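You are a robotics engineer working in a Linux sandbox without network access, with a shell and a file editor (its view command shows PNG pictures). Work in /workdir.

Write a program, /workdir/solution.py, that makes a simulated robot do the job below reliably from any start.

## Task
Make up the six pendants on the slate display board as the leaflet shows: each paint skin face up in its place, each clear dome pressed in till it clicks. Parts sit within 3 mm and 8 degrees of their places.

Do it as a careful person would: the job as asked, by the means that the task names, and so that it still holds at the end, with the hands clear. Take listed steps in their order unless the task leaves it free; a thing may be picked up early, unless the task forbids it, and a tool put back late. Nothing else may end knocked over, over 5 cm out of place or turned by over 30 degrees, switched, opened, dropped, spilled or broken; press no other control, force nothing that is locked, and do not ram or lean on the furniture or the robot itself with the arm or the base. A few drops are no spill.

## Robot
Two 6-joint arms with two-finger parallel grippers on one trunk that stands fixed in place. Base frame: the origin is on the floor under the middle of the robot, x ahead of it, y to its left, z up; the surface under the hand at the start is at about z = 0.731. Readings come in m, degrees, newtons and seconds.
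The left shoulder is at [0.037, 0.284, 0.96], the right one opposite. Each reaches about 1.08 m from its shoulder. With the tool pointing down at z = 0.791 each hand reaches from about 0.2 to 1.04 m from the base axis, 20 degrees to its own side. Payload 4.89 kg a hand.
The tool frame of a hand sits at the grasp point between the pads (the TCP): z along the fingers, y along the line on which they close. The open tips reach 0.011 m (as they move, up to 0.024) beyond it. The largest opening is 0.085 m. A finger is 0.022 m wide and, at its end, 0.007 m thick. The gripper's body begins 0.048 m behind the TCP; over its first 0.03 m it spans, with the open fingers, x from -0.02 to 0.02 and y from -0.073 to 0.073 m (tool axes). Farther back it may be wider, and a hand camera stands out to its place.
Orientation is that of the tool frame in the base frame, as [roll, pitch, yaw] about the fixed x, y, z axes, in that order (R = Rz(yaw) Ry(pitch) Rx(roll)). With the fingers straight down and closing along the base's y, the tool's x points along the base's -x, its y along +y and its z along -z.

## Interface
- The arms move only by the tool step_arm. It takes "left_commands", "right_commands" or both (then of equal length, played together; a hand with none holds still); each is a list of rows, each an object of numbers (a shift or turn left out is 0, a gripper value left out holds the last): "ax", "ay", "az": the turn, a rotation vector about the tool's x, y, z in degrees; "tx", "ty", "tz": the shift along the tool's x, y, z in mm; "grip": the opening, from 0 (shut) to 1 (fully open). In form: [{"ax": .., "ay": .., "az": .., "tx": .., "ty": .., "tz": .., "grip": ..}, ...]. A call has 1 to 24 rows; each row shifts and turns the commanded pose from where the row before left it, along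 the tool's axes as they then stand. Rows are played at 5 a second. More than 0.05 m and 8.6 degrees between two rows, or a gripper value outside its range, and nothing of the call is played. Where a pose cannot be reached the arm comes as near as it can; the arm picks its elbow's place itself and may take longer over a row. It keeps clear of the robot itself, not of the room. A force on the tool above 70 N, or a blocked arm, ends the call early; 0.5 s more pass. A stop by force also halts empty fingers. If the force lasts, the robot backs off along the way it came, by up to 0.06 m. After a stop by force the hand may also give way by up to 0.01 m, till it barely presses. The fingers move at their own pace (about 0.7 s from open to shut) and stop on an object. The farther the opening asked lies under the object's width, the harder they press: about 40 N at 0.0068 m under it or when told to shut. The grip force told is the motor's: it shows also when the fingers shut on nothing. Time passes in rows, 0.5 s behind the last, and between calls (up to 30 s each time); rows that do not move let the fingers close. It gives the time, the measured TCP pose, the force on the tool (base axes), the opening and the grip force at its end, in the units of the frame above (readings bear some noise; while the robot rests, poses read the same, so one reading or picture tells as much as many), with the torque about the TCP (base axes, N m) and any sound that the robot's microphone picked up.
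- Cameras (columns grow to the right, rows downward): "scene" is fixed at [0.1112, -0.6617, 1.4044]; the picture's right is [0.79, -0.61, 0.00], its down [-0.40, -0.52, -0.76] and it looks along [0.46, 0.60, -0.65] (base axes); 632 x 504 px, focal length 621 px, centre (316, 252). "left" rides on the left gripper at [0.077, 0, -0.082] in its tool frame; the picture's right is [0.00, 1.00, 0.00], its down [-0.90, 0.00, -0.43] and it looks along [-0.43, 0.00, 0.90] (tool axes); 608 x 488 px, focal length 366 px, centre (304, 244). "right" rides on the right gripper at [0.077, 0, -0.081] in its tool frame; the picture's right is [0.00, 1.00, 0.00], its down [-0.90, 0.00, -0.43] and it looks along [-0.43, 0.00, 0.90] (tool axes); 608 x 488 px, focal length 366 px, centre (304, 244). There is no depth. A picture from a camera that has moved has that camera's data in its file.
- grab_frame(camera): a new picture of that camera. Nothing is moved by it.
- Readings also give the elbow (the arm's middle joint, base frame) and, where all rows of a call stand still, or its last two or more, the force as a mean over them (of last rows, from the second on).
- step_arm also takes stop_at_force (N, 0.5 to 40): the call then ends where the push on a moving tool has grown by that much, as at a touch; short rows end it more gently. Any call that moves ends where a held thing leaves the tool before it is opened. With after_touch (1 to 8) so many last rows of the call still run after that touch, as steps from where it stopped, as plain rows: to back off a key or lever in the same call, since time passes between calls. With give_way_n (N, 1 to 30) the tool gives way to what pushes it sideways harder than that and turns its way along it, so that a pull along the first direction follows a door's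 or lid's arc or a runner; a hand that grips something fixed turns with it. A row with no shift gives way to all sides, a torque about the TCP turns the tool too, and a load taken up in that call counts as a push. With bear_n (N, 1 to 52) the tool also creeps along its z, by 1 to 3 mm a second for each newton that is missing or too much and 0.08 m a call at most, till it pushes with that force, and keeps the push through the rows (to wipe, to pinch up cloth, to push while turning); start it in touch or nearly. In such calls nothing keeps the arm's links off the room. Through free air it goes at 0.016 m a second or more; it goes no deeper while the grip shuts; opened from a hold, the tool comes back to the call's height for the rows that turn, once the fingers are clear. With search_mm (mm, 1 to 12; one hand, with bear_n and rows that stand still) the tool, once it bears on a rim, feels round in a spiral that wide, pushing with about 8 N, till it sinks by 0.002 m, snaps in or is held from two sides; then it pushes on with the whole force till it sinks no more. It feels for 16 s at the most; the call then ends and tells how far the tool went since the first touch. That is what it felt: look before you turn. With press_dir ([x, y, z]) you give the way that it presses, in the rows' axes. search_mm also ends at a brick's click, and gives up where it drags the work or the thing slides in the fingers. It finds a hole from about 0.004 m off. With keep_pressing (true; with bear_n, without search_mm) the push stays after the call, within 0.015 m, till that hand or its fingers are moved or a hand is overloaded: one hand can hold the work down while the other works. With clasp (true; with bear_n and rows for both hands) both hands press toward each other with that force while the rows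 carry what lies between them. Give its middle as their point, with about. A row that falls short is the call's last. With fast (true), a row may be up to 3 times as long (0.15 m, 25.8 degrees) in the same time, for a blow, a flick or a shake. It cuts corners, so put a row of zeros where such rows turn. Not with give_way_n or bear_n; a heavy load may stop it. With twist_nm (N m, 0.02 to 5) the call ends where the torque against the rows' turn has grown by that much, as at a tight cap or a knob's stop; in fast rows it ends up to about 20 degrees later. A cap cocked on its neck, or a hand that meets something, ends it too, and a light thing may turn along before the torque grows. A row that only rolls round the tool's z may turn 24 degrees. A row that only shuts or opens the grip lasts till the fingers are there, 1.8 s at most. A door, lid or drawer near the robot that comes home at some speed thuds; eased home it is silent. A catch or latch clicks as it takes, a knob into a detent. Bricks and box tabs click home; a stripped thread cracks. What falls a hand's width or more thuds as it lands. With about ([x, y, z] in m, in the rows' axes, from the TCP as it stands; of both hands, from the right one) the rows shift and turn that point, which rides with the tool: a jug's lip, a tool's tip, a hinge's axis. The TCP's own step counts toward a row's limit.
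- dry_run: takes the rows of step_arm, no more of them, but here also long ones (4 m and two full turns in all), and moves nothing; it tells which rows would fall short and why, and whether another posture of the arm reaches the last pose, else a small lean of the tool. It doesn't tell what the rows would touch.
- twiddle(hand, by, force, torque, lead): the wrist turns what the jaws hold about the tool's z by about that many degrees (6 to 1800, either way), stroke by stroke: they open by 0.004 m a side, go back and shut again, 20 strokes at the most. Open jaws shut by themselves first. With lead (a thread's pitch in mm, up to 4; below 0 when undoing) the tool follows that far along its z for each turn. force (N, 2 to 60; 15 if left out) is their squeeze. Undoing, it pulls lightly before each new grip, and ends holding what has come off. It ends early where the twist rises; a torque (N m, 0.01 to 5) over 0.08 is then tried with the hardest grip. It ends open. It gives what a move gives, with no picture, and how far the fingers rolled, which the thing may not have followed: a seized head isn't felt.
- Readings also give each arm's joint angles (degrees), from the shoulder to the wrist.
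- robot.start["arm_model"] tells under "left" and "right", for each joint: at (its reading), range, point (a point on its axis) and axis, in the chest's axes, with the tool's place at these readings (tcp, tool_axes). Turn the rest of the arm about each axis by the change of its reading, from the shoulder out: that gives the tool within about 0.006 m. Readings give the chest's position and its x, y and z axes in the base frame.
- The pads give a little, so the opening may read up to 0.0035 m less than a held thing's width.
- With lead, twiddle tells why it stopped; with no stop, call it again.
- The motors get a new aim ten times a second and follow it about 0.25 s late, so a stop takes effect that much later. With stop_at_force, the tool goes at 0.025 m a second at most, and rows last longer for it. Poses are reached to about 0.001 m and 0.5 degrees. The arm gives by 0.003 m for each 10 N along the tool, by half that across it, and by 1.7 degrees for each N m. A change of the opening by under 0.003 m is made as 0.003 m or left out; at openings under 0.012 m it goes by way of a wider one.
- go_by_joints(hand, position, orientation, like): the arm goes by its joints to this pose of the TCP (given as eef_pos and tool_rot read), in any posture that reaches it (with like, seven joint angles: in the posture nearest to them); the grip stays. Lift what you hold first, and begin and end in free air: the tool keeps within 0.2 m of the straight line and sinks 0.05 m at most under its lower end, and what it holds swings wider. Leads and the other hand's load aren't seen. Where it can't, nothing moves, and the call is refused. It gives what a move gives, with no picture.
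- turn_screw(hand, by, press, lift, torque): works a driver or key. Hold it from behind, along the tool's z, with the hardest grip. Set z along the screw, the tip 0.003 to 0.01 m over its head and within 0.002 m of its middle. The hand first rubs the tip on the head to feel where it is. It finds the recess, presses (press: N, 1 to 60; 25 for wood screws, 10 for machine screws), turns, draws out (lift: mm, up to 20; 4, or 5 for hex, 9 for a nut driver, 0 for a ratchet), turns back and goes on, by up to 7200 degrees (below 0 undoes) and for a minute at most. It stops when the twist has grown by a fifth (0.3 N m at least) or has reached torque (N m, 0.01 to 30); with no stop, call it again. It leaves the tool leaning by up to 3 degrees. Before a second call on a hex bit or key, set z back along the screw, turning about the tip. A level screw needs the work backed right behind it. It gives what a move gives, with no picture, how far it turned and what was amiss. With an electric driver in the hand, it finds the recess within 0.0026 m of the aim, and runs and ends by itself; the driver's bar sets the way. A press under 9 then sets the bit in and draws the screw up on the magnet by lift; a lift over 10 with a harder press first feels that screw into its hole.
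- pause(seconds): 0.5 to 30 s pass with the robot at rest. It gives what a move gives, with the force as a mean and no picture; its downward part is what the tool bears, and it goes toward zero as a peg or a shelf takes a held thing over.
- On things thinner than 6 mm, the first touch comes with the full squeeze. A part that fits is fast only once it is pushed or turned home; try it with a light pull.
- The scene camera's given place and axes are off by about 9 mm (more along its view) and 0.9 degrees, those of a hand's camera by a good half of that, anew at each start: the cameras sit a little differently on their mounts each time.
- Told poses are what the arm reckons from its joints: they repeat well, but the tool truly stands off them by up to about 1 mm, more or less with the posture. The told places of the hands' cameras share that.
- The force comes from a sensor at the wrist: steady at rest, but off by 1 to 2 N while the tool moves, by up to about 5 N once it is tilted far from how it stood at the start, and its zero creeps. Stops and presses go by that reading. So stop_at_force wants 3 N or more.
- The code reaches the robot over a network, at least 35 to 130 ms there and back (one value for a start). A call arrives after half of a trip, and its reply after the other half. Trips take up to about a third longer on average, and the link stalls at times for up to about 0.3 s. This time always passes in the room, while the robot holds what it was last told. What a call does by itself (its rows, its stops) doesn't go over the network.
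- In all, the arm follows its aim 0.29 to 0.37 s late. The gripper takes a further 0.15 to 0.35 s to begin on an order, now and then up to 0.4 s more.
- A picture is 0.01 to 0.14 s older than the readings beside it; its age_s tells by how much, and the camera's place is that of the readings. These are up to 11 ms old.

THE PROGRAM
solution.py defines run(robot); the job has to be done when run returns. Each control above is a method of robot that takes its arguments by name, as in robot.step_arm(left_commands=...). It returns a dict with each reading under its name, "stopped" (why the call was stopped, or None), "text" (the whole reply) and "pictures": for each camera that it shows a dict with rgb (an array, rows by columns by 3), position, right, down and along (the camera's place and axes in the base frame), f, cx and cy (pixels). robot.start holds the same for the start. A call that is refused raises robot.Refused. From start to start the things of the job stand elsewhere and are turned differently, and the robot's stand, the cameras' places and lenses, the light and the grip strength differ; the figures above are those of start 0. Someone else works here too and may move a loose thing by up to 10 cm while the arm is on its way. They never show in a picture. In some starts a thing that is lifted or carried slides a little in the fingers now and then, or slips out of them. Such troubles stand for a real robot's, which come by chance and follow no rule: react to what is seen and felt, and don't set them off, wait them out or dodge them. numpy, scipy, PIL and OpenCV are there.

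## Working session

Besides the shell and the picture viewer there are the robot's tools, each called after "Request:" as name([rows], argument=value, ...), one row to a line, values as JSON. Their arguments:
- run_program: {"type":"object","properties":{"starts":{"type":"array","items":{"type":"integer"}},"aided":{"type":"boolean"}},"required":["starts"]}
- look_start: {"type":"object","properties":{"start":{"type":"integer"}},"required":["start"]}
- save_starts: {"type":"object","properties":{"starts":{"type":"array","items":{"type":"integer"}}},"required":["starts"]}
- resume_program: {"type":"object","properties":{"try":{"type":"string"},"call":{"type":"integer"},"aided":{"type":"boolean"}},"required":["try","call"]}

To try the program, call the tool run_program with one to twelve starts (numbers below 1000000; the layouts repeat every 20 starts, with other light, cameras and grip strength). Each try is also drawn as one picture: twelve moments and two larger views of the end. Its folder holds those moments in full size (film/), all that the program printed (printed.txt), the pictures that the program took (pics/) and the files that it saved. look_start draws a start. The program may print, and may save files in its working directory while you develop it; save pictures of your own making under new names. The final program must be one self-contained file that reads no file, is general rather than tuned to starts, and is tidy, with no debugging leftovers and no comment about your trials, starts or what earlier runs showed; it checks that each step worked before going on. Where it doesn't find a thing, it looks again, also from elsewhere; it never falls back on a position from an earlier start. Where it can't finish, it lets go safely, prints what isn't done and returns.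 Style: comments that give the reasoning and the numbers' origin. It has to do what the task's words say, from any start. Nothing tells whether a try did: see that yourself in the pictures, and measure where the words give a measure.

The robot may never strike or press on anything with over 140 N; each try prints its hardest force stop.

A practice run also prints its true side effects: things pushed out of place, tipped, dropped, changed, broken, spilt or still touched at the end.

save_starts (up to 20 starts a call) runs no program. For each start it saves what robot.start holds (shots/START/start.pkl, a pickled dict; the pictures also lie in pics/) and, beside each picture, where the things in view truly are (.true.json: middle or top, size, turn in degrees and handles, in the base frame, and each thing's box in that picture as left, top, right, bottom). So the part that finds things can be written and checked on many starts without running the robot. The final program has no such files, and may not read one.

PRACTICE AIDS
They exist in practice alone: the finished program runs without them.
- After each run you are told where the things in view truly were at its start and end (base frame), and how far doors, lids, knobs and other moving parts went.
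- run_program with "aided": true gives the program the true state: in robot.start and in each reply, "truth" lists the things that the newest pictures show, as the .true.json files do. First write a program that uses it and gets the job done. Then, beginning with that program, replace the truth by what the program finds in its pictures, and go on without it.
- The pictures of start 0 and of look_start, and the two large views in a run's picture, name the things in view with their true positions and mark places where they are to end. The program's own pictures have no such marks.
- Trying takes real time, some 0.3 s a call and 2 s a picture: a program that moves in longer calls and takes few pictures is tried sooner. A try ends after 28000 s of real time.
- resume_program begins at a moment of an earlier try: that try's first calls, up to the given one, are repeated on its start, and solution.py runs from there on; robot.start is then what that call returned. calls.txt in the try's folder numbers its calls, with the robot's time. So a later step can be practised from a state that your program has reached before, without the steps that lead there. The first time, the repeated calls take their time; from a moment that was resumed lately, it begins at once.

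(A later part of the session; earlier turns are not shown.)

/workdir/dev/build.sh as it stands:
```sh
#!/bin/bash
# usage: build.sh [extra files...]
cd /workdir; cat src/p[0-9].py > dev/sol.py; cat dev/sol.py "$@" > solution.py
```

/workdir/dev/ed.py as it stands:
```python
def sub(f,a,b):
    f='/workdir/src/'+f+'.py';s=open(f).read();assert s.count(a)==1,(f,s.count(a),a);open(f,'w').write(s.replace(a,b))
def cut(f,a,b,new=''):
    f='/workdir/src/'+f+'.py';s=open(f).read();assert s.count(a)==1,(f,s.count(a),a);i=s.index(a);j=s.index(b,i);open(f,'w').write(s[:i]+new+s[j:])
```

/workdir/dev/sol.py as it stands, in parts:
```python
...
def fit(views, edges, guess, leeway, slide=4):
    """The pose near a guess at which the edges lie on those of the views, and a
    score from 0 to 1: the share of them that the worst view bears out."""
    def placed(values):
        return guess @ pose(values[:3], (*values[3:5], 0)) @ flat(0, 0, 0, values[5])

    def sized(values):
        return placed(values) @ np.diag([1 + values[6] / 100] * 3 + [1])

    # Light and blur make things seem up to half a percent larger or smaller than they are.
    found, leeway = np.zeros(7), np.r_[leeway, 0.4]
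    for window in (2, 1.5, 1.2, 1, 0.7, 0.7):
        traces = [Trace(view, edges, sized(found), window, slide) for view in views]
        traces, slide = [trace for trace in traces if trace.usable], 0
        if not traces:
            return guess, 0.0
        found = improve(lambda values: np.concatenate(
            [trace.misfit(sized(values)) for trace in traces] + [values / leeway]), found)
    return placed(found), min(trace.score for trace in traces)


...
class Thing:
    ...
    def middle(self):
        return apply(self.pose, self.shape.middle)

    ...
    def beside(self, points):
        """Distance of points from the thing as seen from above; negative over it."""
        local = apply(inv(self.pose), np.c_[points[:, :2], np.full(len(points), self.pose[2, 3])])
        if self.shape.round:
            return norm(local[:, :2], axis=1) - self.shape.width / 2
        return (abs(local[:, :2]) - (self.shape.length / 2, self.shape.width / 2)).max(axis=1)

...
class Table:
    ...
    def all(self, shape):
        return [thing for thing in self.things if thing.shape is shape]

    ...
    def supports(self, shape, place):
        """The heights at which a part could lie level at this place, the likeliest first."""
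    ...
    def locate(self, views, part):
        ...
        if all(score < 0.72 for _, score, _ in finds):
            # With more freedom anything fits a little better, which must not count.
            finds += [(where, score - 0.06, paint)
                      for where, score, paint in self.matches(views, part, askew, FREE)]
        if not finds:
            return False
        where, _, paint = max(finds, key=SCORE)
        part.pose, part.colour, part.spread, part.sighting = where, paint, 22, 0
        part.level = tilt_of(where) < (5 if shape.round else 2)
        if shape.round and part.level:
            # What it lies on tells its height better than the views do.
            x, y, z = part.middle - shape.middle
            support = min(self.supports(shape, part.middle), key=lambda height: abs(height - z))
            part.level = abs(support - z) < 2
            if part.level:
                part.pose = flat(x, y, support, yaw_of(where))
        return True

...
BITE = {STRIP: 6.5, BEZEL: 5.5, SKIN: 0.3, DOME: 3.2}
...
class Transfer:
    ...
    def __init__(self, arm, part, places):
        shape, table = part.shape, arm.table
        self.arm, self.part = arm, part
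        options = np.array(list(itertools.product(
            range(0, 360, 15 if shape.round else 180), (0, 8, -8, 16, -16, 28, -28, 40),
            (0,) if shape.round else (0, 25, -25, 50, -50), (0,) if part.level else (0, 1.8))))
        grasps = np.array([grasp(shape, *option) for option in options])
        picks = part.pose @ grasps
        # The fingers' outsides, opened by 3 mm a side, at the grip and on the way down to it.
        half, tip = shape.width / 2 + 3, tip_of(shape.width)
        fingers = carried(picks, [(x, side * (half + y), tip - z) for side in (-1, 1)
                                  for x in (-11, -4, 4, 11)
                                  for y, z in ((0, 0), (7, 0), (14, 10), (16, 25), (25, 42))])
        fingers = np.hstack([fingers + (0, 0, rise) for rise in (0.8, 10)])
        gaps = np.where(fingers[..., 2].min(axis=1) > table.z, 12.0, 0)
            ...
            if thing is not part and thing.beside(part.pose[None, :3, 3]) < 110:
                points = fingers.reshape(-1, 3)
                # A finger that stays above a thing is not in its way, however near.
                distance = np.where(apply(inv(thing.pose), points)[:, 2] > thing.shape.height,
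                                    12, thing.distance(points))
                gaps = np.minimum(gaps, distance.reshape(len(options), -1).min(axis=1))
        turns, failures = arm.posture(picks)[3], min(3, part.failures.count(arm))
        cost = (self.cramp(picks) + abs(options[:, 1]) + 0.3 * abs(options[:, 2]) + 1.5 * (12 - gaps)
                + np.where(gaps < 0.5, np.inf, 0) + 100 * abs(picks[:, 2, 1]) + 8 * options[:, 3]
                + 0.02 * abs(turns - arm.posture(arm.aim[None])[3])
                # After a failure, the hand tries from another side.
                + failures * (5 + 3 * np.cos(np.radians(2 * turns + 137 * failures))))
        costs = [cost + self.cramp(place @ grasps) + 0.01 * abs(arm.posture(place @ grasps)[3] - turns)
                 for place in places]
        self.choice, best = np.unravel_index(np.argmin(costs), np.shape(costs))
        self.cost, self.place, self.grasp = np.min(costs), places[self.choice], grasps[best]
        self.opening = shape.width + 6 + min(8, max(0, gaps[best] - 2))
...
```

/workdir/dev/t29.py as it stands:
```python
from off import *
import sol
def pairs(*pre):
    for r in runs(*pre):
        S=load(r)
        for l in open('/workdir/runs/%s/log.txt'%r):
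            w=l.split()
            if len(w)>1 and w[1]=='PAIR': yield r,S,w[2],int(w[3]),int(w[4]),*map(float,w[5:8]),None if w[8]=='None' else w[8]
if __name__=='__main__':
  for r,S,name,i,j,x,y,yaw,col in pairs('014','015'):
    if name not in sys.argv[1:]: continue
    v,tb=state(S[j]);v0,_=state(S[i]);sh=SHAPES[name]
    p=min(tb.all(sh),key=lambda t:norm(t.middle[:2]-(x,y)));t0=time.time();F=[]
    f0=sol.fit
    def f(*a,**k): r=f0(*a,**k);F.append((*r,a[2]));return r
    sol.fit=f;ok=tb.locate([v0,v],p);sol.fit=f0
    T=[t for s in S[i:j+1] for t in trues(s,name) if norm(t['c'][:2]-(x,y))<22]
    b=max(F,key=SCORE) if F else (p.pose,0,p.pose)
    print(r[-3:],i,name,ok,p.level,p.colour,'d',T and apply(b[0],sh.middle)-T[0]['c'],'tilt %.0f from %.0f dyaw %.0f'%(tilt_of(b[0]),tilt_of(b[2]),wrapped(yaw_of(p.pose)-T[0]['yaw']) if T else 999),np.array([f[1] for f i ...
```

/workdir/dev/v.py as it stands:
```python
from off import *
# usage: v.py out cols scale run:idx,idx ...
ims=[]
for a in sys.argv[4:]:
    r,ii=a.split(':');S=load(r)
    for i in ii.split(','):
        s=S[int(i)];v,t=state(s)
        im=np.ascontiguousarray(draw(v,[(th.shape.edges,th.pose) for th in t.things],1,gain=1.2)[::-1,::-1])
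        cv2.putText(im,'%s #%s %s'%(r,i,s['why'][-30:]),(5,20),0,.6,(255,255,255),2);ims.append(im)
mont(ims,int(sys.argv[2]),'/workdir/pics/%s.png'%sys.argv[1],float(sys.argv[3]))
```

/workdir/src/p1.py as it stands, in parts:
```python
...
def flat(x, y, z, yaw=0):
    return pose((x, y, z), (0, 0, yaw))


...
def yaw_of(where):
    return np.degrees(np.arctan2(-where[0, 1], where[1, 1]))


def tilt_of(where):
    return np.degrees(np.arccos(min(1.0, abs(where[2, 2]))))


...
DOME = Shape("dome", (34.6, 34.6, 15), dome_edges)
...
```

View /workdir/pics/m.png

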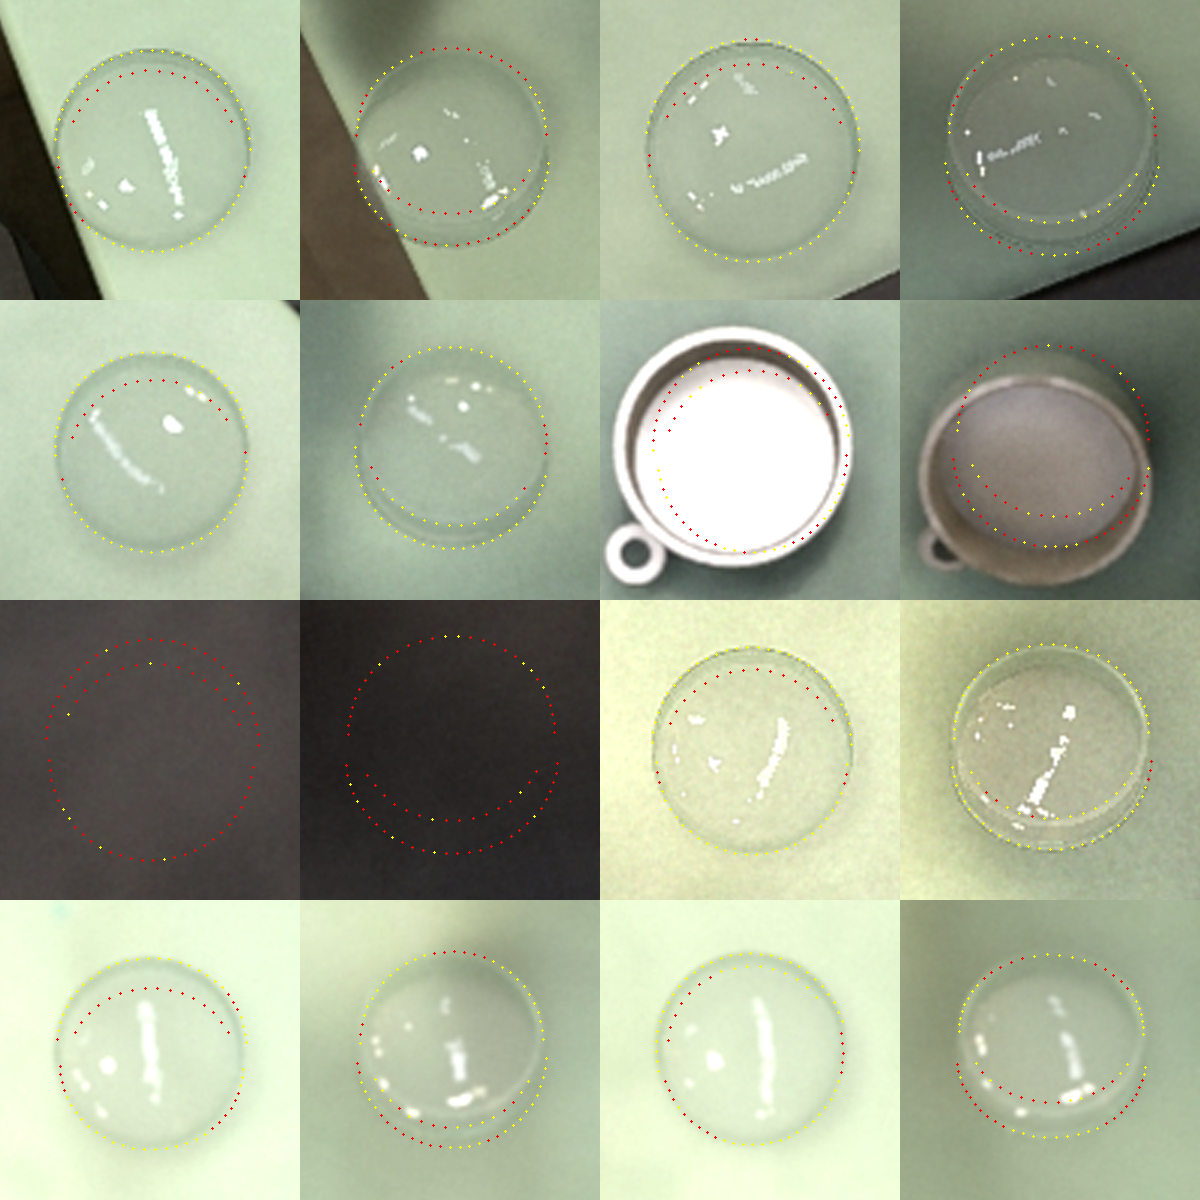

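```bash
cd /workdir/dev && cat > e6.py <<'EOF'
from ed import *
cut('p3','        part.level = tilt_of(where) < (5','        return True','''        part.level = tilt_of(where) < 2
        if shape.round:
            # What it lies on tells its height better than the views do. Glass is measured
            # roughly, but clear of all edges it can only lie level.
            x, y, z = part.middle - shape.middle
            support = min(self.supports(shape, part.middle), key=lambda height: abs(height - z))
            clear = all(thing is part or abs(thing.beside(part.middle[None])) > 18 for thing in self.things)
            slack = 2.5 if shape is DOME and clear else 1
            part.level = tilt_of(where) < 5 * slack ** 2 and abs(support - z) < 2 * slack
            if part.level:
                part.pose = flat(x, y, support, yaw_of(where))
''')
sub('p2','the share of them that the worst view bears out."""','the share of them that the views bear out."""')
sub('p2','min(trace.score for trace in traces)','np.prod([trace.score for trace in traces]) ** (1 / len(traces))')
sub('p5',"(0,) if part.level else (0, 1.8))))","\n            (0,) if part.level else (0.3 - BITE[shape], 0, 1.8))))")
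sub('p5',"(0, 25, -25, 50, -50), \n","(0, 25, -25, 50, -50),\n")
sub('p5',"+ 8 * options[:, 3]","+ 4 * options[:, 3]")
EOF
python e6.py; ./build.sh src/dbg.py;  python t29.py strip dome | cut -c1-130
```

```text
102 22 strip True True None d [ 0.13 -0.49  0.59] tilt 0 from 0 dyaw 0 [0.91 0.91 0.42 0.35] 0.3s base 39
102 24 strip True True None d [-0.07 -0.07  0.19] tilt 0 from 0 dyaw 0 [0.92 0.8  0.42 0.34] 0.3s base 40
102 38 dome True True None d [ 0.08 -1.    0.59] tilt 0 from 0 dyaw 22 [0.88 0.28 0.25] 0.2s base 40
102 46 dome True True None d [] tilt 6 from 10 dyaw 999 [0.69 0.22 0.6  0.52 0.71 0.6  0.19 0.21 0.14 0.19] 2.6s base 40
102 48 dome True True None d [] tilt 6 from 10 dyaw 999 [0.69 0.17 0.66 0.71 0.52 0.71 0.17 0.17 0.21 0.19] 2.5s base 39
102 50 dome True False None d [] tilt 5 from 10 dyaw 999 [0.65 0.72 0.72 0.7  0.7  0.21 0.23 0.24 0.23 0.25] 2.5s base 40
100 22 strip True True None d [ 0.59 -0.07  0.07] tilt 0 from 0 dyaw -0 [0.95 0.63 0.52 0.38] 0.3s base 40
100 24 strip True True None d [0.78 0.66 0.03] tilt 0 from 0 dyaw -0 [0.92 0.92 0.39 0.37] 0.3s base 40
100 38 dome True True None d [] tilt 0 from 0 dyaw 999 [0.86 0.31 0.23 0.25] 0.2s base 40
100 46 dome True True None d [] tilt 0 from 0 dyaw 999 [0.77 0.26 0.23 0.25 0.19] 0.2s base 40
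100 48 dome True True None d [] tilt 1 from 0 dyaw 999 [0.61 0.19 0.6  0.41 0.53 0.46 0.17 0.21 0.2  0.2 ] 2.5s base 40
100 50 dome True True None d [0.05 0.23 1.05] tilt 1 from 0 dyaw -156 [0.71 0.17 0.7  0.67 0.71 0.7  0.18 0.19 0.2  0.13] 2.5s bas
103 30 strip True True None d [-0.23  0.37  0.57] tilt 0 from 0 dyaw 0 [0.92 0.92 0.37 0.34] 0.3s base 40
103 32 strip True True None d [-0.9  -0.41  0.69] tilt 0 from 0 dyaw 1 [0.87 0.87 0.41 0.4 ] 0.3s base 40
103 46 dome True True None d [] tilt 7 from 10 dyaw 999 [0.58 0.26 0.24 0.23 0.61 0.59 0.6  0.59 0.22 0.22] 2.6s base 39
103 54 dome True True None d [] tilt 8 from 10 dyaw 999 [0.62 0.21 0.18 0.64 0.61 0.69 0.63 0.23 0.16 0.17] 2.3s base 39
103 56 dome False True None d [] tilt 16 from 20 dyaw 999 [0.22 0.39 0.4  0.39 0.25 0.22 0.3  0.25 0.27 0.31] 2.3s base 40
103 58 dome False True None d [] tilt 32 from 30 dyaw 999 [0.23 0.3  0.3  0.22 0.23] 1.5s base 40
105 22 strip True True None d [0.65 0.6  0.39] tilt 0 from 0 dyaw 0 [0.96 0.7  0.49 0.39] 0.3s base 40
105 24 strip True True None d [0.78 0.32 0.25] tilt 0 from 0 dyaw 0 [0.96 0.59 0.45 0.36] 0.3s base 40
105 38 dome True True None d [ 0.67  0.32 -0.21] tilt 0 from 0 dyaw 1 [0.87 0.22] 0.2s base 40
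105 46 dome True True None d [] tilt 1 from 0 dyaw 999 [0.42 0.69 0.18 0.19 0.18 0.43 0.51 0.48 0.47 0.67] 2.5s base 40
105 48 dome True True None d [] tilt 1 from 0 dyaw 999 [0.72 0.24] 0.2s base 40
105 50 dome True True None d [] tilt 6 from 10 dyaw 999 [0.63 0.24 0.24 0.65 0.64 0.59 0.62 0.24 0.31 0.28] 1.7s base 40
118 22 strip True True None d [ 0.39  0.25 -0.  ] tilt 0 from 0 dyaw -0 [0.96 0.95 0.51 0.39] 0.3s base 40
118 24 strip True True None d [0.37 0.13 0.16] tilt 0 from 0 dyaw -0 [0.95 0.95 0.49 0.38] 0.3s base 40
118 38 dome True False None d [] tilt 17 from 20 dyaw 999 [0.43 0.3  0.2  0.26 0.2  0.51 0.53 0.5  0.46 0.38] 2.6s base 38
118 46 dome True True None d [] tilt 0 from 0 dyaw 999 [0.77 0.42 0.26 0.21 0.25] 0.2s base 46
118 48 dome True True None d [] tilt 9 from 10 dyaw 999 [0.45 0.26 0.21 0.62 0.62 0.51 0.56 0.23 0.23 0.19] 1.7s base 39
118 50 dome True True None d [] tilt 8 from 10 dyaw 999 [0.54 0.55 0.66 0.52 0.57 0.57 0.6  0.59 0.65 0.22] 2.4s base 39
```

Request:
run_program(starts=[103,118], aided=true)

```text
start 103: the program ran to its end; ended at 1667 s after 961 calls; force stops 0; side effects: none; picture: runs/016_start103/film.png
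truly, at the start (base frame, m): slate display board middle [0.607, 0.098, 0.734], turned -82.0 degrees; display strip middle [0.449, 0.127, 0.732], turned -100.0 degrees; display strip middle [0.763, 0.366, 0.732], turned -77.0 degrees; pendant bezel middle [0.475, 0.26, 0.731], turned -87.0 degrees; red paint skin disc middle [0.645, -0.097, 0.746], turned -105.0 degrees; pendant bezel middle [0.605, 0.473, 0.731], turned 160.0 degrees; yellow paint skin disc middle [0.613, -0.216, 0.746], turned -105.0 degrees; pendant bezel middle [0.605, 0.408, 0.731], turned -101.0 degrees; green paint skin disc middle [0.585, -0.08, 0.746], turned -105.0 degrees; pendant bezel middle [0.408, 0.352, 0.731], turned 39.0 degrees; blue paint skin disc middle [0.553, -0.2, 0.746], turned -105.0 degrees; pendant bezel middle [0.62, 0.271, 0.731], turned -140.0 degrees; purple paint skin disc middle [0.569, -0.14, 0.746], turned -105.0 degrees; pendant bezel middle [0.476, 0.517, 0.731], turned 175.0 degrees; pink paint skin disc middle [0.629, -0.156, 0.746], turned -105.0 degrees; clear dome middle [0.389, -0.132, 0.739], turned 63.0 degrees
truly, at the end (base frame, m): slate display board middle [0.607, 0.098, 0.734], turned -82.0 degrees; display strip middle [0.647, 0.102, 0.745], turned -82.0 degrees; display strip middle [0.568, 0.092, 0.745], turned -82.0 degrees; pendant bezel middle [0.649, 0.102, 0.754], turned -81.0 degrees; red paint skin disc middle [0.635, 0.158, 0.753], turned -84.0 degrees; pendant bezel middle [0.569, 0.092, 0.754], turned -82.0 degrees; yellow paint skin disc middle [0.645, 0.101, 0.753], turned -86.0 degrees; pendant bezel middle [0.656, 0.045, 0.754], turned -83.0 degrees; green paint skin disc middle [0.651, 0.044, 0.753], turned -79.0 degrees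; pendant bezel middle [0.562, 0.15, 0.754], turned -82.0 degrees; blue paint skin disc middle [0.557, 0.149, 0.753], turned -85.0 degrees; pendant bezel middle [0.641, 0.159, 0.754], turned -82.0 degrees; purple paint skin disc middle [0.564, 0.091, 0.753], turned -80.0 degrees; pendant bezel middle [0.577, 0.035, 0.754], turned -83.0 degrees; pink paint skin disc middle [0.572, 0.034, 0.753], turned -86.0 degrees; clear dome middle [0.644, 0.101, 0.763], turned 58.0 degrees
All six pendants are made up.

start 118: the program crashed; ended at 836 s after 503 calls; force stops 0; side effects: none; picture: runs/016_start118/film.png
truly, at the start (base frame, m): slate display board middle [0.73, 0.24, 0.749], turned 134.0 degrees; display strip middle [0.556, 0.194, 0.747], turned -60.0 degrees; display strip middle [0.6, 0.644, 0.747], turned 42.0 degrees; pendant bezel middle [0.501, 0.472, 0.746], turned 130.0 degrees; red paint skin disc middle [0.864, 0.116, 0.761], turned -49.0 degrees; pendant bezel middle [0.448, 0.32, 0.746], turned 16.0 degrees; yellow paint skin disc middle [0.946, 0.022, 0.761], turned -49.0 degrees; pendant bezel middle [0.678, 0.426, 0.746], turned 72.0 degrees; green paint skin disc middle [0.817, 0.075, 0.761], turned -49.0 degrees; pendant bezel middle [0.402, 0.465, 0.746], turned -77.0 degrees; blue paint skin disc middle [0.899, -0.018, 0.761], turned -49.0 degrees; pendant bezel middle [0.538, 0.391, 0.746], turned 133.0 degrees; purple paint skin disc middle [0.858, 0.028, 0.761], turned -49.0 degrees; pendant bezel middle [0.319, 0.491, 0.746], turned -57.0 degrees; pink paint skin disc middle [0.905, 0.069, 0.761], turned -49.0 degrees; clear dome middle [0.685, -0.158, 0.748], turned 66.0 degrees
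truly, at the end (base frame, m): slate display board middle [0.73, 0.24, 0.749], turned 134.0 degrees; display strip middle [0.76, 0.268, 0.76], turned -46.0 degrees; display strip middle [0.701, 0.213, 0.76], turned -46.0 degrees; pendant bezel middle [0.662, 0.255, 0.769], turned -45.0 degrees; red paint skin disc middle [0.717, 0.308, 0.768], turned -46.0 degrees; pendant bezel middle [0.801, 0.227, 0.769], turned -48.0 degrees; yellow paint skin disc middle [0.758, 0.265, 0.768], turned -46.0 degrees; pendant bezel middle [0.72, 0.311, 0.769], turned -46.0 degrees; green paint skin disc middle [0.798, 0.224, 0.768], turned -46.0 degrees; pendant bezel middle [0.702, 0.214, 0.769], turned -46.0 degrees; blue paint skin disc middle [0.657, 0.251, 0.768], turned -47.0 degrees; pendant bezel middle [0.761, 0.269, 0.769], turned -47.0 degrees; purple paint skin disc middle [0.698, 0.21, 0.768], turned -42.0 degrees; pendant bezel middle [0.741, 0.171, 0.769], turned -45.0 degrees; pink paint skin disc middle [0.738, 0.168, 0.768], turned -44.0 degrees; clear dome middle [0.685, -0.158, 0.748], turned 66.0 degrees
Traceback (most recent call last):
  File "solution.py", line 1691, in run
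    try: Job(robot).work()
         ~~~~~~~~~~~~~~~^^
  File "solution.py", line 1608, in work
    if not self.attempt(self.fill, seat):
           ~~~~~~~~~~~~^^^^^^^^^^^^^^^^^
  File "solution.py", line 1597, in attempt
    step(*arguments)
    ~~~~^^^^^^^^^^^^
  File "solution.py", line 1556, in fill
    transfer, final = self.plan(part, seat)
                      ~~~~~~~~~^^^^^^^^^^^^
  File "solution.py", line 1344, in plan
    spots = sorted(self.table.free_spots(part),
                   ~~~~~~~~~~~~~~~~~~~~~^^^^^^
  File "solution.py", line 606, in free_spots
    free = bare[cells[:, 0], cells[:, 1]] * self.CELL > radius - 15
           ~~~~^^^^^^^^^^^^^^^^^^^^^^^^^^
IndexError: index 322 is out of bounds for axis 0 with size 320
```

```bash
cd /workdir/dev && cat sm.py lg.sh; python sm.py 016; grep -h "sits\|^.\{7\}hold" ../runs/016_start118/log.txt | cut -c1-150 | head -30
```

```text
import sys,glob,re
for d in sorted(sum([glob.glob('/workdir/runs/%s*'%a) for a in sys.argv[1:]],[])):
    out=[];seat=''
    for l in open(d+'/log.txt'):
        if '===' in l: seat=re.sub(r' of the| pendant','',l.split('=== ')[1].split(' try')[0])
        if 'Trouble:' in l:
            m=(seat,l.split('Trouble: ')[1].strip()[:42]);n=l.split('#')[1].split()[0]
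            if out and out[-1][0]==m: out[-1][2]+=1
            else: out.append([m,n,1])
        if 'END' in l or 'Error' in l: end=l.strip()
    print(d.split('/')[-1],end)
    last=None
    for m,n,c in out:
        print(('\n' if last else '')+'   %s:'%m[0] if m[0]!=last else '',"#%s %s%s;"%(n,m[1].replace('the ','').replace('part ',''),' x%d'%c if c>1 else ''),end='');last=m[0] or ' '
    if out: print()
#!/bin/bash
# lg.sh run from to  (picture numbers)
awk -v a=$2 -v b=$3 '{if (match($0,/#[0-9]+/)) n=substr($0,RSTART+1,RLENGTH-1)+0; if (n>=a && n<=b) print}' /workdir/runs/$1/log.txt | cut -c1-${4:-165}
016_start103 1667.0 END real 1426 cpu 171 pics 234
   upper strip: #29 does not sit in its seat;
   lower strip: #45 does not sit in its seat;
   blue skin: #146 does not sit in its seat; #152 neither hand can get at part x4;
   dome blue: #213 is not under fingers; #217 there is no free way for arm;
016_start118 835.8 END real 724 cpu 85 pics 130
   bezel blue: #61 has slipped out;
 176.6 hold #26 w58.0 at [-0.11  0.23 26.47] d [-0.07  0.02  0.32] rot [-0.07 -0.06 -0.02] sc 0.92 0.92
 191.0 sits True #28 [ 0.04  0.33 -0.04  0.02  0.   -0.01] 0.97 TRUE d(-0.1 -0.3) foot753 y-46 t0
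 216.9 hold #33 w58.0 at [ 0.06  0.3  26.51] d [-0.12 -0.06  0.13] rot [-0.15 -0.03 -0.01] sc 0.92 0.92
 231.2 sits True #35 [-0.48  0.05  0.33  0.02  0.02  0.17] 0.93 TRUE d(0.1 -0.1) foot753 y-46 t0
 252.5 hold #40 w39.5 at [ 0.25  0.4  28.6 ] d [0.03 0.01 0.55] rot [0.2  0.17 0.63] sc 0.78 0.78
 270.4 sits True #42 [-0.3   0.2  -1.32  0.21 -0.01  0.39] 0.93 TRUE d(0.3 -0.3) foot763 y-46 t0
 293.8 hold #47 w40.0 at [ 0.37  0.36 28.13] d [-0.24  0.41 -0.05] rot [-0.14  0.06 -0.09] sc 0.73 0.73
 307.9 sits True #49 [ 0.28  0.39 -1.11 -0.09 -0.15 -0.48] 0.92 TRUE d(-0.2 -0.6) foot763 y-47 t0
 330.8 hold #54 w39.3 at [-0.28  0.34 28.4 ] d [-0.27  0.29  0.74] rot [-0.01  0.55  0.09] sc 0.75 0.75
 376.4 sits True #56 [-0.04  0.91 -0.58  0.09 -0.17 -1.52] 0.85 TRUE d(0.5 0.0) foot763 y-48 t0
 422.3 hold #65 w39.5 at [ 0.08  0.26 28.88] d [-0.23  0.14  0.74] rot [-0.16  0.1  -0.16] sc 0.79 0.80
 446.5 sits True #67 [ 0.49 -0.26 -0.6  -0.32 -0.43  1.59] 0.89 TRUE d(-0.3 -0.3) foot763 y-45 t0
 469.8 hold #72 w39.5 at [ 0.02  0.13 28.85] d [-0.18  0.15  0.46] rot [-0.05 -0.08 -0.  ] sc 0.82 0.82
 489.7 sits True #74 [ 0.33  0.69 -1.03 -0.06 -0.17  0.56] 0.94 TRUE d(0.4 -0.5) foot763 y-46 t0
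 515.0 hold #79 w39.5 at [ 4.96  0.04 29.36] d [-0.12 -0.48  0.15] rot [ 0.08 -0.02 -0.24] sc 0.76 0.76
 529.2 sits True #81 [ 0.04  0.57 -1.25 -0.1  -0.13  1.  ] 0.93 TRUE d(0.4 -0.2) foot763 y-45 t0
 550.1 hold #86 w34.1 at [-0.07  0.28 24.45] d [-0.15  0.01  0.25] rot [ 0.47  0.35 -0.  ] sc 0.83 0.83
 563.4 sits False #88 [-0.12  0.28 -1.49 -6.47  6.9  -0.75] 0.72 TRUE d(-0.3 -0.2) foot766 y-46 t0
 593.8 sits True #90 [ 0.08  0.09 -3.02  0.91  0.38 -1.15] 0.67 TRUE d(0.3 -0.4) foot766 y-46 t0
 620.5 hold #95 w33.5 at [ 6.17 -0.02 24.4 ] d [-0.08 -0.53  0.02] rot [ 0.03  0.21 -0.01] sc 0.82 0.82
 634.1 sits False #97 [ 0.28  0.06 -1.59 -7.54 -3.66 -0.91] 0.72 TRUE d(-1.0 1.0) foot766 y-46 t0
 663.5 sits True #99 [ 0.38  0.02 -1.56  0.79  3.63 -0.22] 0.72 TRUE d(-0.1 0.1) foot766 y-46 t0
 683.4 hold #104 w34.1 at [ 0.18  0.13 23.39] d [-0.26  0.19  0.18] rot [-0.07  0.2  -0.  ] sc 0.76 0.76
 698.6 sits True #106 [ 0.29  0.03 -0.91  4.47  2.82 -0.26] 0.66 TRUE d(-0.2 -0.5) foot766 y-46 t0
 726.0 hold #111 w33.5 at [ 6.12  0.1  25.25] d [-0.22 -0.42 -0.03] rot [-0.16  0.19  0.05] sc 0.82 0.82
 745.5 sits True #113 [-0.4  -0.56 -1.5   1.97 -2.23 -0.01] 0.70 TRUE d(0.7 0.6) foot766 y-47 t0
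 767.8 hold #118 w33.5 at [-0.17  0.09 23.36] d [-0.09 -0.3  -0.08] rot [-0.25  0.49 -0.  ] sc 0.81 0.81
 786.5 sits True #120 [-0.15 -0.54 -1.25  3.44 -1.4  -0.14] 0.74 TRUE d(0.5 0.1) foot766 y-42 t0
 811.0 hold #125 w34.1 at [ 4.09  0.11 24.29] d [-0.17 -0.22 -0.25] rot [-0.02 -0.35  0.  ] sc 0.84 0.84
 830.4 sits True #127 [-0.03  0.07  0.18 -0.85 -0.4   0.35] 0.84 TRUE d(0.2 -0.4) foot766 y-44 t0
```

```bash
cd /workdir/dev; ./lg.sh 016_start103 22 52 170; ./lg.sh 016_start103 140 166 170; ./lg.sh 016_start103 208 222 170
```

```text
 131.6 find === upper strip try 1 #22 (449.2 127.6 725.8 y-99.8 t0.1)
 164.9 examine #23 (448.8 127.7 725.4 y-99.8 t0.1) level True TRUE d(-0.2 0.7) foot725 y-100 t0
 164.9 pick left cost 0.3 open 72 tool (448.8 127.8 751.1 y-99.8 t0.1) -> (645.5 105.2 763.9 y-82.0 t0.0)
 176.1 lower touch False tips 10.6
 179.8 picked #25 (449.6 127.7 725.4 y-99.7 t0.2) 0.89 (449.2 128.0 725.3 y-99.6 t0.3) 0.86 TRUE d(0.2 1.0) foot725 y-100 t0
 183.3 hold #26 w58.0 at [ 0.44  0.53 26.58] d [-0.43 -0.13  0.63] rot [0.05 0.   0.03] sc 0.86 0.86
 183.3 locate_holder #26 (606.9 101.8 725.2 y-82.0 t0.3) 0.71 TRUE d(-0.1 3.8) foot725 y-82 t0
 191.1 lower touch True tips 22.3 foot 14.9
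 198.6 locate_holder #27 (606.3 97.9 725.1 y-82.0 t0.2) 0.92 TRUE d(-0.7 -0.1) foot725 y-82 t0
 198.6 sits False #28 [-3.64 -0.16  2.48 -0.53  1.78 -0.23] 0.94 TRUE d(0.5 0.0) foot738 y-83 t2
 198.6 PRINT #29 Trouble: the part does not sit in its seat
 198.6 find === upper strip try 2 #29 (646.5 107.0 740.1 y-82.4 t0.2)
 203.1 examine #30 (645.4 107.2 741.0 y-82.3 t1.7) level True TRUE d(-0.6 0.2) foot738 y-83 t2
 210.0 locate_holder #31 (606.4 98.0 724.9 y-82.0 t0.2) 0.88 TRUE d(-0.6 -0.0) foot725 y-82 t0
 210.0 sits False #32 [-3.71 -0.07  2.1  -0.03  1.75 -0.24] 0.91 TRUE d(-0.6 0.2) foot738 y-83 t2
 210.0 pick left cost 8.0 open 72 tool (645.6 106.5 766.7 y-82.3 t1.7) -> (646.0 103.5 763.9 y-82.0 t0.0)
 220.0 lower touch False tips 26.0
 223.5 picked #34 (645.9 107.8 740.9 y-82.3 t1.7) 0.89 (646.9 107.6 740.9 y-82.2 t1.8) 0.84 TRUE d(-0.1 0.6) foot738 y-83 t2
 226.1 hold #35 w58.3 at [-0.17  0.49 26.43] d [-0.34 -0.15  0.57] rot [ 0.01  0.01 -0.01] sc 0.85 0.85
 226.1 locate_holder #35 (607.5 98.2 725.2 y-82.0 t0.3) 0.88 TRUE d(0.5 0.2) foot725 y-82 t0
 234.0 lower touch False tips 20.0 foot 12.7
 241.4 locate_holder #36 (606.3 98.0 725.0 y-82.0 t0.2) 0.90 TRUE d(-0.7 -0.0) foot725 y-82 t0
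 241.4 sits True #37 [-0.17  0.31  0.02 -0.1  -0.07 -0.02] 0.94 TRUE d(-0.8 0.8) foot738 y-82 t0
 241.4 find === lower strip try 1 #38 (760.4 366.5 724.7 y-76.1 t0.3)
 246.3 examine #39 (762.1 365.8 724.9 y-76.2 t0.1) level True TRUE d(-0.9 -0.2) foot725 y-77 t0
 246.3 pick left cost 0.2 open 72 tool (762.1 365.8 750.6 y-76.2 t0.1) -> (566.7 92.4 763.9 y-82.0 t0.0)
 257.0 lower touch False tips 10.2
 260.9 picked #41 (762.7 366.0 724.9 y-76.1 t0.2) 0.91 (763.0 366.1 724.9 y-76.1 t0.2) 0.85 TRUE d(0.0 1.1) foot725 y-77 t0
 265.3 hold #42 w58.0 at [-0.16  0.4  26.24] d [-0.14 -0.25  0.24] rot [ 0.09  0.06 -0.06] sc 0.84 0.84
 265.3 locate_holder #42 (608.5 102.0 725.0 y-82.1 t0.5) 0.78 TRUE d(1.5 4.0) foot725 y-82 t0
 272.6 lower touch True tips 24.5 foot 17.4
 277.0 lower touch True tips 24.5 foot 17.4
 283.4 lower touch True tips 24.8 foot 17.7
 291.8 lower touch True tips 24.7 foot 17.6
 296.2 lower touch True tips 23.8 foot 16.7
 300.7 lower touch True tips 24.6 foot 17.5
 307.1 lower touch True tips 24.5 foot 17.4
 313.6 lower touch True tips 23.2 foot 16.1
 321.1 locate_holder #43 (606.3 98.3 725.0 y-82.0 t0.1) 0.84 TRUE d(-0.7 0.3) foot725 y-82 t0
 321.1 sits False #44 [-3.25  0.19  1.91 -0.52  1.58  0.16] 0.94 TRUE d(0.8 0.5) foot738 y-82 t2
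 321.1 PRINT #45 Trouble: the part does not sit in its seat
 321.1 find === lower strip try 2 #45 (567.8 96.5 741.4 y-82.3 t0.5)
 325.7 examine #46 (566.5 96.3 739.3 y-81.8 t0.7) level True TRUE d(-0.5 0.3) foot738 y-82 t2
 332.9 locate_holder #47 (606.0 98.6 725.3 y-82.0 t0.1) 0.86 TRUE d(-1.0 0.6) foot725 y-82 t0
 332.9 sits False #48 [-3.14  0.3   2.48 -0.09  1.67  0.17] 0.93 TRUE d(-0.5 0.3) foot738 y-82 t2
 332.9 pick left cost 7.9 open 72 tool (566.5 96.0 765.1 y-81.8 t0.7) -> (566.4 93.0 763.9 y-82.0 t0.0)
 342.8 lower touch False tips 24.4
 346.6 picked #50 (567.1 95.8 739.5 y-81.8 t1.7) 0.90 (567.3 95.5 739.5 y-81.9 t1.9) 0.83 TRUE d(0.3 -0.5) foot738 y-82 t2
 349.1 hold #51 w58.0 at [ 0.71  0.48 24.85] d [ 1.05  0.03 -1.12] rot [-0.17  0.02 -0.03] sc 0.84 0.84
 349.1 locate_holder #51 (606.5 99.2 725.2 y-82.0 t0.1) 0.91 TRUE d(-0.5 1.2) foot725 y-82 t0
 357.1 lower touch False tips 18.2 foot 12.5
 364.6 locate_holder #52 (606.0 98.4 725.2 y-82.0 t0.2) 0.84 TRUE d(-1.0 0.4) foot725 y-82 t0
 874.7 picked #140 (484.0 26.1 725.1 y-119.7 t0.1) 0.80 (484.2 26.2 725.1 y-119.7 t0.3) 0.76 TRUE d(-0.8 0.2) foot725 y-121 t0
 878.2 hold #141 w33.5 at [-0.77  0.73 24.33] d [-0.26  0.45  0.22] rot [-0.6   0.15 -0.  ] sc 0.79 0.79
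 878.2 locate_holder #141 (554.0 150.3 748.2 y-81.6 t0.1) 0.94 TRUE d(-1.3 -0.1) foot748 y-82 t0
 885.3 lower touch False tips 34.8 foot 33.5
 892.4 locate_holder #142 (554.2 150.2 748.0 y-81.9 t0.0) 0.92 TRUE d(-1.0 -0.1) foot748 y-82 t0
 892.4 sits False #143 [ 0.31  0.68 -1.22 -6.35  1.15 -0.63] 0.68 TRUE d(-0.6 0.3) foot751 y-85 t0
 901.1 lower touch False tips 39.9
 915.1 lower touch False tips 40.9
 920.5 gather GATHERED
 924.7 locate_holder #144 (554.1 150.4 747.9 y-82.0 t0.1) 0.93 TRUE d(-1.1 0.1) foot748 y-82 t0
 924.7 sits False #145 [ 0.4   0.48 -1.   -3.32  7.31 -0.7 ] 0.63 TRUE d(-0.6 0.3) foot751 y-85 t0
 924.7 PRINT #146 Trouble: the part does not sit in its seat
 924.7 find === blue skin try 3 #146 (554.4 150.3 758.8 y-81.8 t0.1)
 930.0 examine #147 (554.7 150.4 752.2 y-84.5 t0.0) level True TRUE d(-0.3 0.4) foot751 y-85 t0
 937.5 locate_holder #148 (554.2 150.4 747.6 y-82.1 t0.0) 0.87 TRUE d(-1.0 0.0) foot748 y-82 t0
 937.5 sits False #149 [ 0.5   0.4  -1.79  0.23  7.23 -0.92] 0.65 TRUE d(-0.3 0.4) foot751 y-85 t0
 946.3 lower touch False tips 39.9
 960.3 lower touch False tips 40.3
 965.2 gather GATHERED
 969.3 locate_holder #150 (554.4 150.6 747.8 y-81.9 t0.2) 0.85 TRUE d(-0.8 0.3) foot748 y-82 t0
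 969.3 sits False #151 [ 0.26  0.55 -0.94 -6.23  6.33 -0.37] 0.66 TRUE d(-0.3 0.4) foot751 y-85 t0
 969.3 PRINT #152 Trouble: neither hand can get at the part
 969.3 find === blue skin try 4 #152 (554.7 150.4 752.2 y-84.5 t0.0)
 978.4 examine #153 (555.0 150.3 752.2 y-84.2 t0.0) level True TRUE d(0.0 0.3) foot751 y-85 t0
 985.9 locate_holder #154 (554.3 150.7 748.3 y-81.8 t0.3) 0.93 TRUE d(-0.9 0.4) foot748 y-82 t0
 985.9 sits False #155 [ 0.22  0.59 -0.57 -7.38 -0.96 -0.33] 0.67 TRUE d(0.0 0.3) foot751 y-85 t0
 996.3 lower touch False tips 40.8
1010.3 lower touch False tips 40.5
1015.4 gather GATHERED
1019.5 locate_holder #156 (554.4 150.5 748.0 y-81.9 t0.1) 0.85 TRUE d(-0.9 0.1) foot748 y-82 t0
1019.5 sits False #157 [ 0.28  0.57 -0.66 -5.72  5.4  -0.37] 0.68 TRUE d(0.0 0.3) foot751 y-85 t0
1019.5 PRINT #158 Trouble: neither hand can get at the part
1019.5 find === blue skin try 5 #158 (555.0 150.3 752.2 y-84.2 t0.0)
1028.4 examine #159 (554.9 150.3 752.2 y-84.2 t0.0) level True TRUE d(-0.1 0.3) foot751 y-85 t0
1036.0 locate_holder #160 (554.4 150.6 747.5 y-82.1 t0.2) 0.91 TRUE d(-0.9 0.3) foot748 y-82 t0
1036.0 sits False #161 [ 0.22  0.56 -1.72 -6.81 -1.01 -0.57] 0.65 TRUE d(-0.1 0.3) foot751 y-85 t0
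1046.3 lower touch False tips 40.2
1060.7 lower touch False tips 40.7
1065.8 gather GATHERED
1070.0 locate_holder #162 (554.2 150.2 747.5 y-82.1 t0.2) 0.93 TRUE d(-1.1 -0.1) foot748 y-82 t0
1070.0 sits False #163 [ 0.4   0.57 -1.85 -4.41  6.58 -0.9 ] 0.66 TRUE d(-0.1 0.3) foot751 y-85 t0
1070.0 PRINT #164 Trouble: neither hand can get at the part
1070.0 find === blue skin try 6 #164 (554.9 150.3 752.2 y-84.2 t0.0)
1081.6 examine #165 (555.1 150.2 752.2 y-84.1 t0.0) level True TRUE d(0.1 0.2) foot751 y-85 t0
1089.2 locate_holder #166 (554.3 150.6 747.6 y-82.1 t0.3) 0.92 TRUE d(-1.0 0.3) foot748 y-82 t0
1432.6 picked #208 (435.4 -226.4 729.6 y143.4 t10.5) 0.54 (434.7 -226.8 729.6 y144.7 t10.4) 0.49 
1437.2 hold #209 w35.3 at [ 0.41  0.66 23.36] d [-0.28  0.49 -0.15] rot [-3.84 -0.63  0.01] sc 0.63 0.63
1441.5 lower touch True tips 1.9 foot 1.4
1444.8 lay_down LAID (484.8 26.2 725.2 y60.0 t0.0)
1444.8 find === dome of the blue pendant try 2 #210 (484.8 26.2 725.2 y60.0 t0.0)
1449.8 examine #211 (484.1 26.6 725.2 y-17.2 t0.0) level True 
1449.8 pick left cost 0.1 open 49 tool (484.1 26.6 751.4 y-137.2 t0.0) -> (554.1 150.4 781.7 y-142.0 t0.0)
1459.5 picked #212 (484.4 25.8 725.1 y-91.1 t0.4) 0.39 
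1459.5 PRINT #213 Trouble: the part is not under the fingers
1461.2 find === dome of the blue pendant try 3 #213 (484.1 26.6 725.2 y-17.2 t0.0)
1465.9 examine #214 (484.2 26.6 725.2 y32.0 t0.0) level True 
1465.9 pick left cost 2.3 open 49 tool (484.2 26.6 751.4 y-163.0 t0.0) -> (554.1 150.4 781.7 y-157.0 t0.0)
1477.9 lower touch False tips 4.5
1482.5 picked #216 (484.0 26.0 725.5 y76.2 t0.1) 0.59 (484.4 25.9 725.5 y77.1 t0.2) 0.68 
1482.5 PRINT #217 Trouble: there is no free way for the arm
1485.6 hold #217 w34.4 at [-0.3   0.13 25.17] d [ 0.03 -0.35 -0.14] rot [-0.48  0.76  0.04] sc 0.78 0.78
1490.0 lower touch True tips 2.9 foot 0.7
1493.5 lay_down LAID (484.8 26.2 725.2 y77.1 t0.0)
1495.9 find === dome of the blue pendant try 4 #219 (484.8 26.2 725.2 y77.1 t0.0)
1505.8 examine #220 (485.1 26.7 725.2 y40.8 t0.0) level True 
1505.8 pick left cost 4.8 open 49 tool (485.1 26.7 751.4 y-34.2 t0.0) -> (554.1 150.4 781.7 y-37.0 t0.0)
1517.5 lower touch False tips 4.2
1521.8 picked #222 (485.5 26.8 725.2 y58.7 t0.2) 0.74 (485.6 27.0 725.3 y59.8 t0.3) 0.76 
```

```bash
cd /workdir/dev && python v.py m 3 0.8 016_start103:26,42,143,212,215,216
```

```text
(no output)
```

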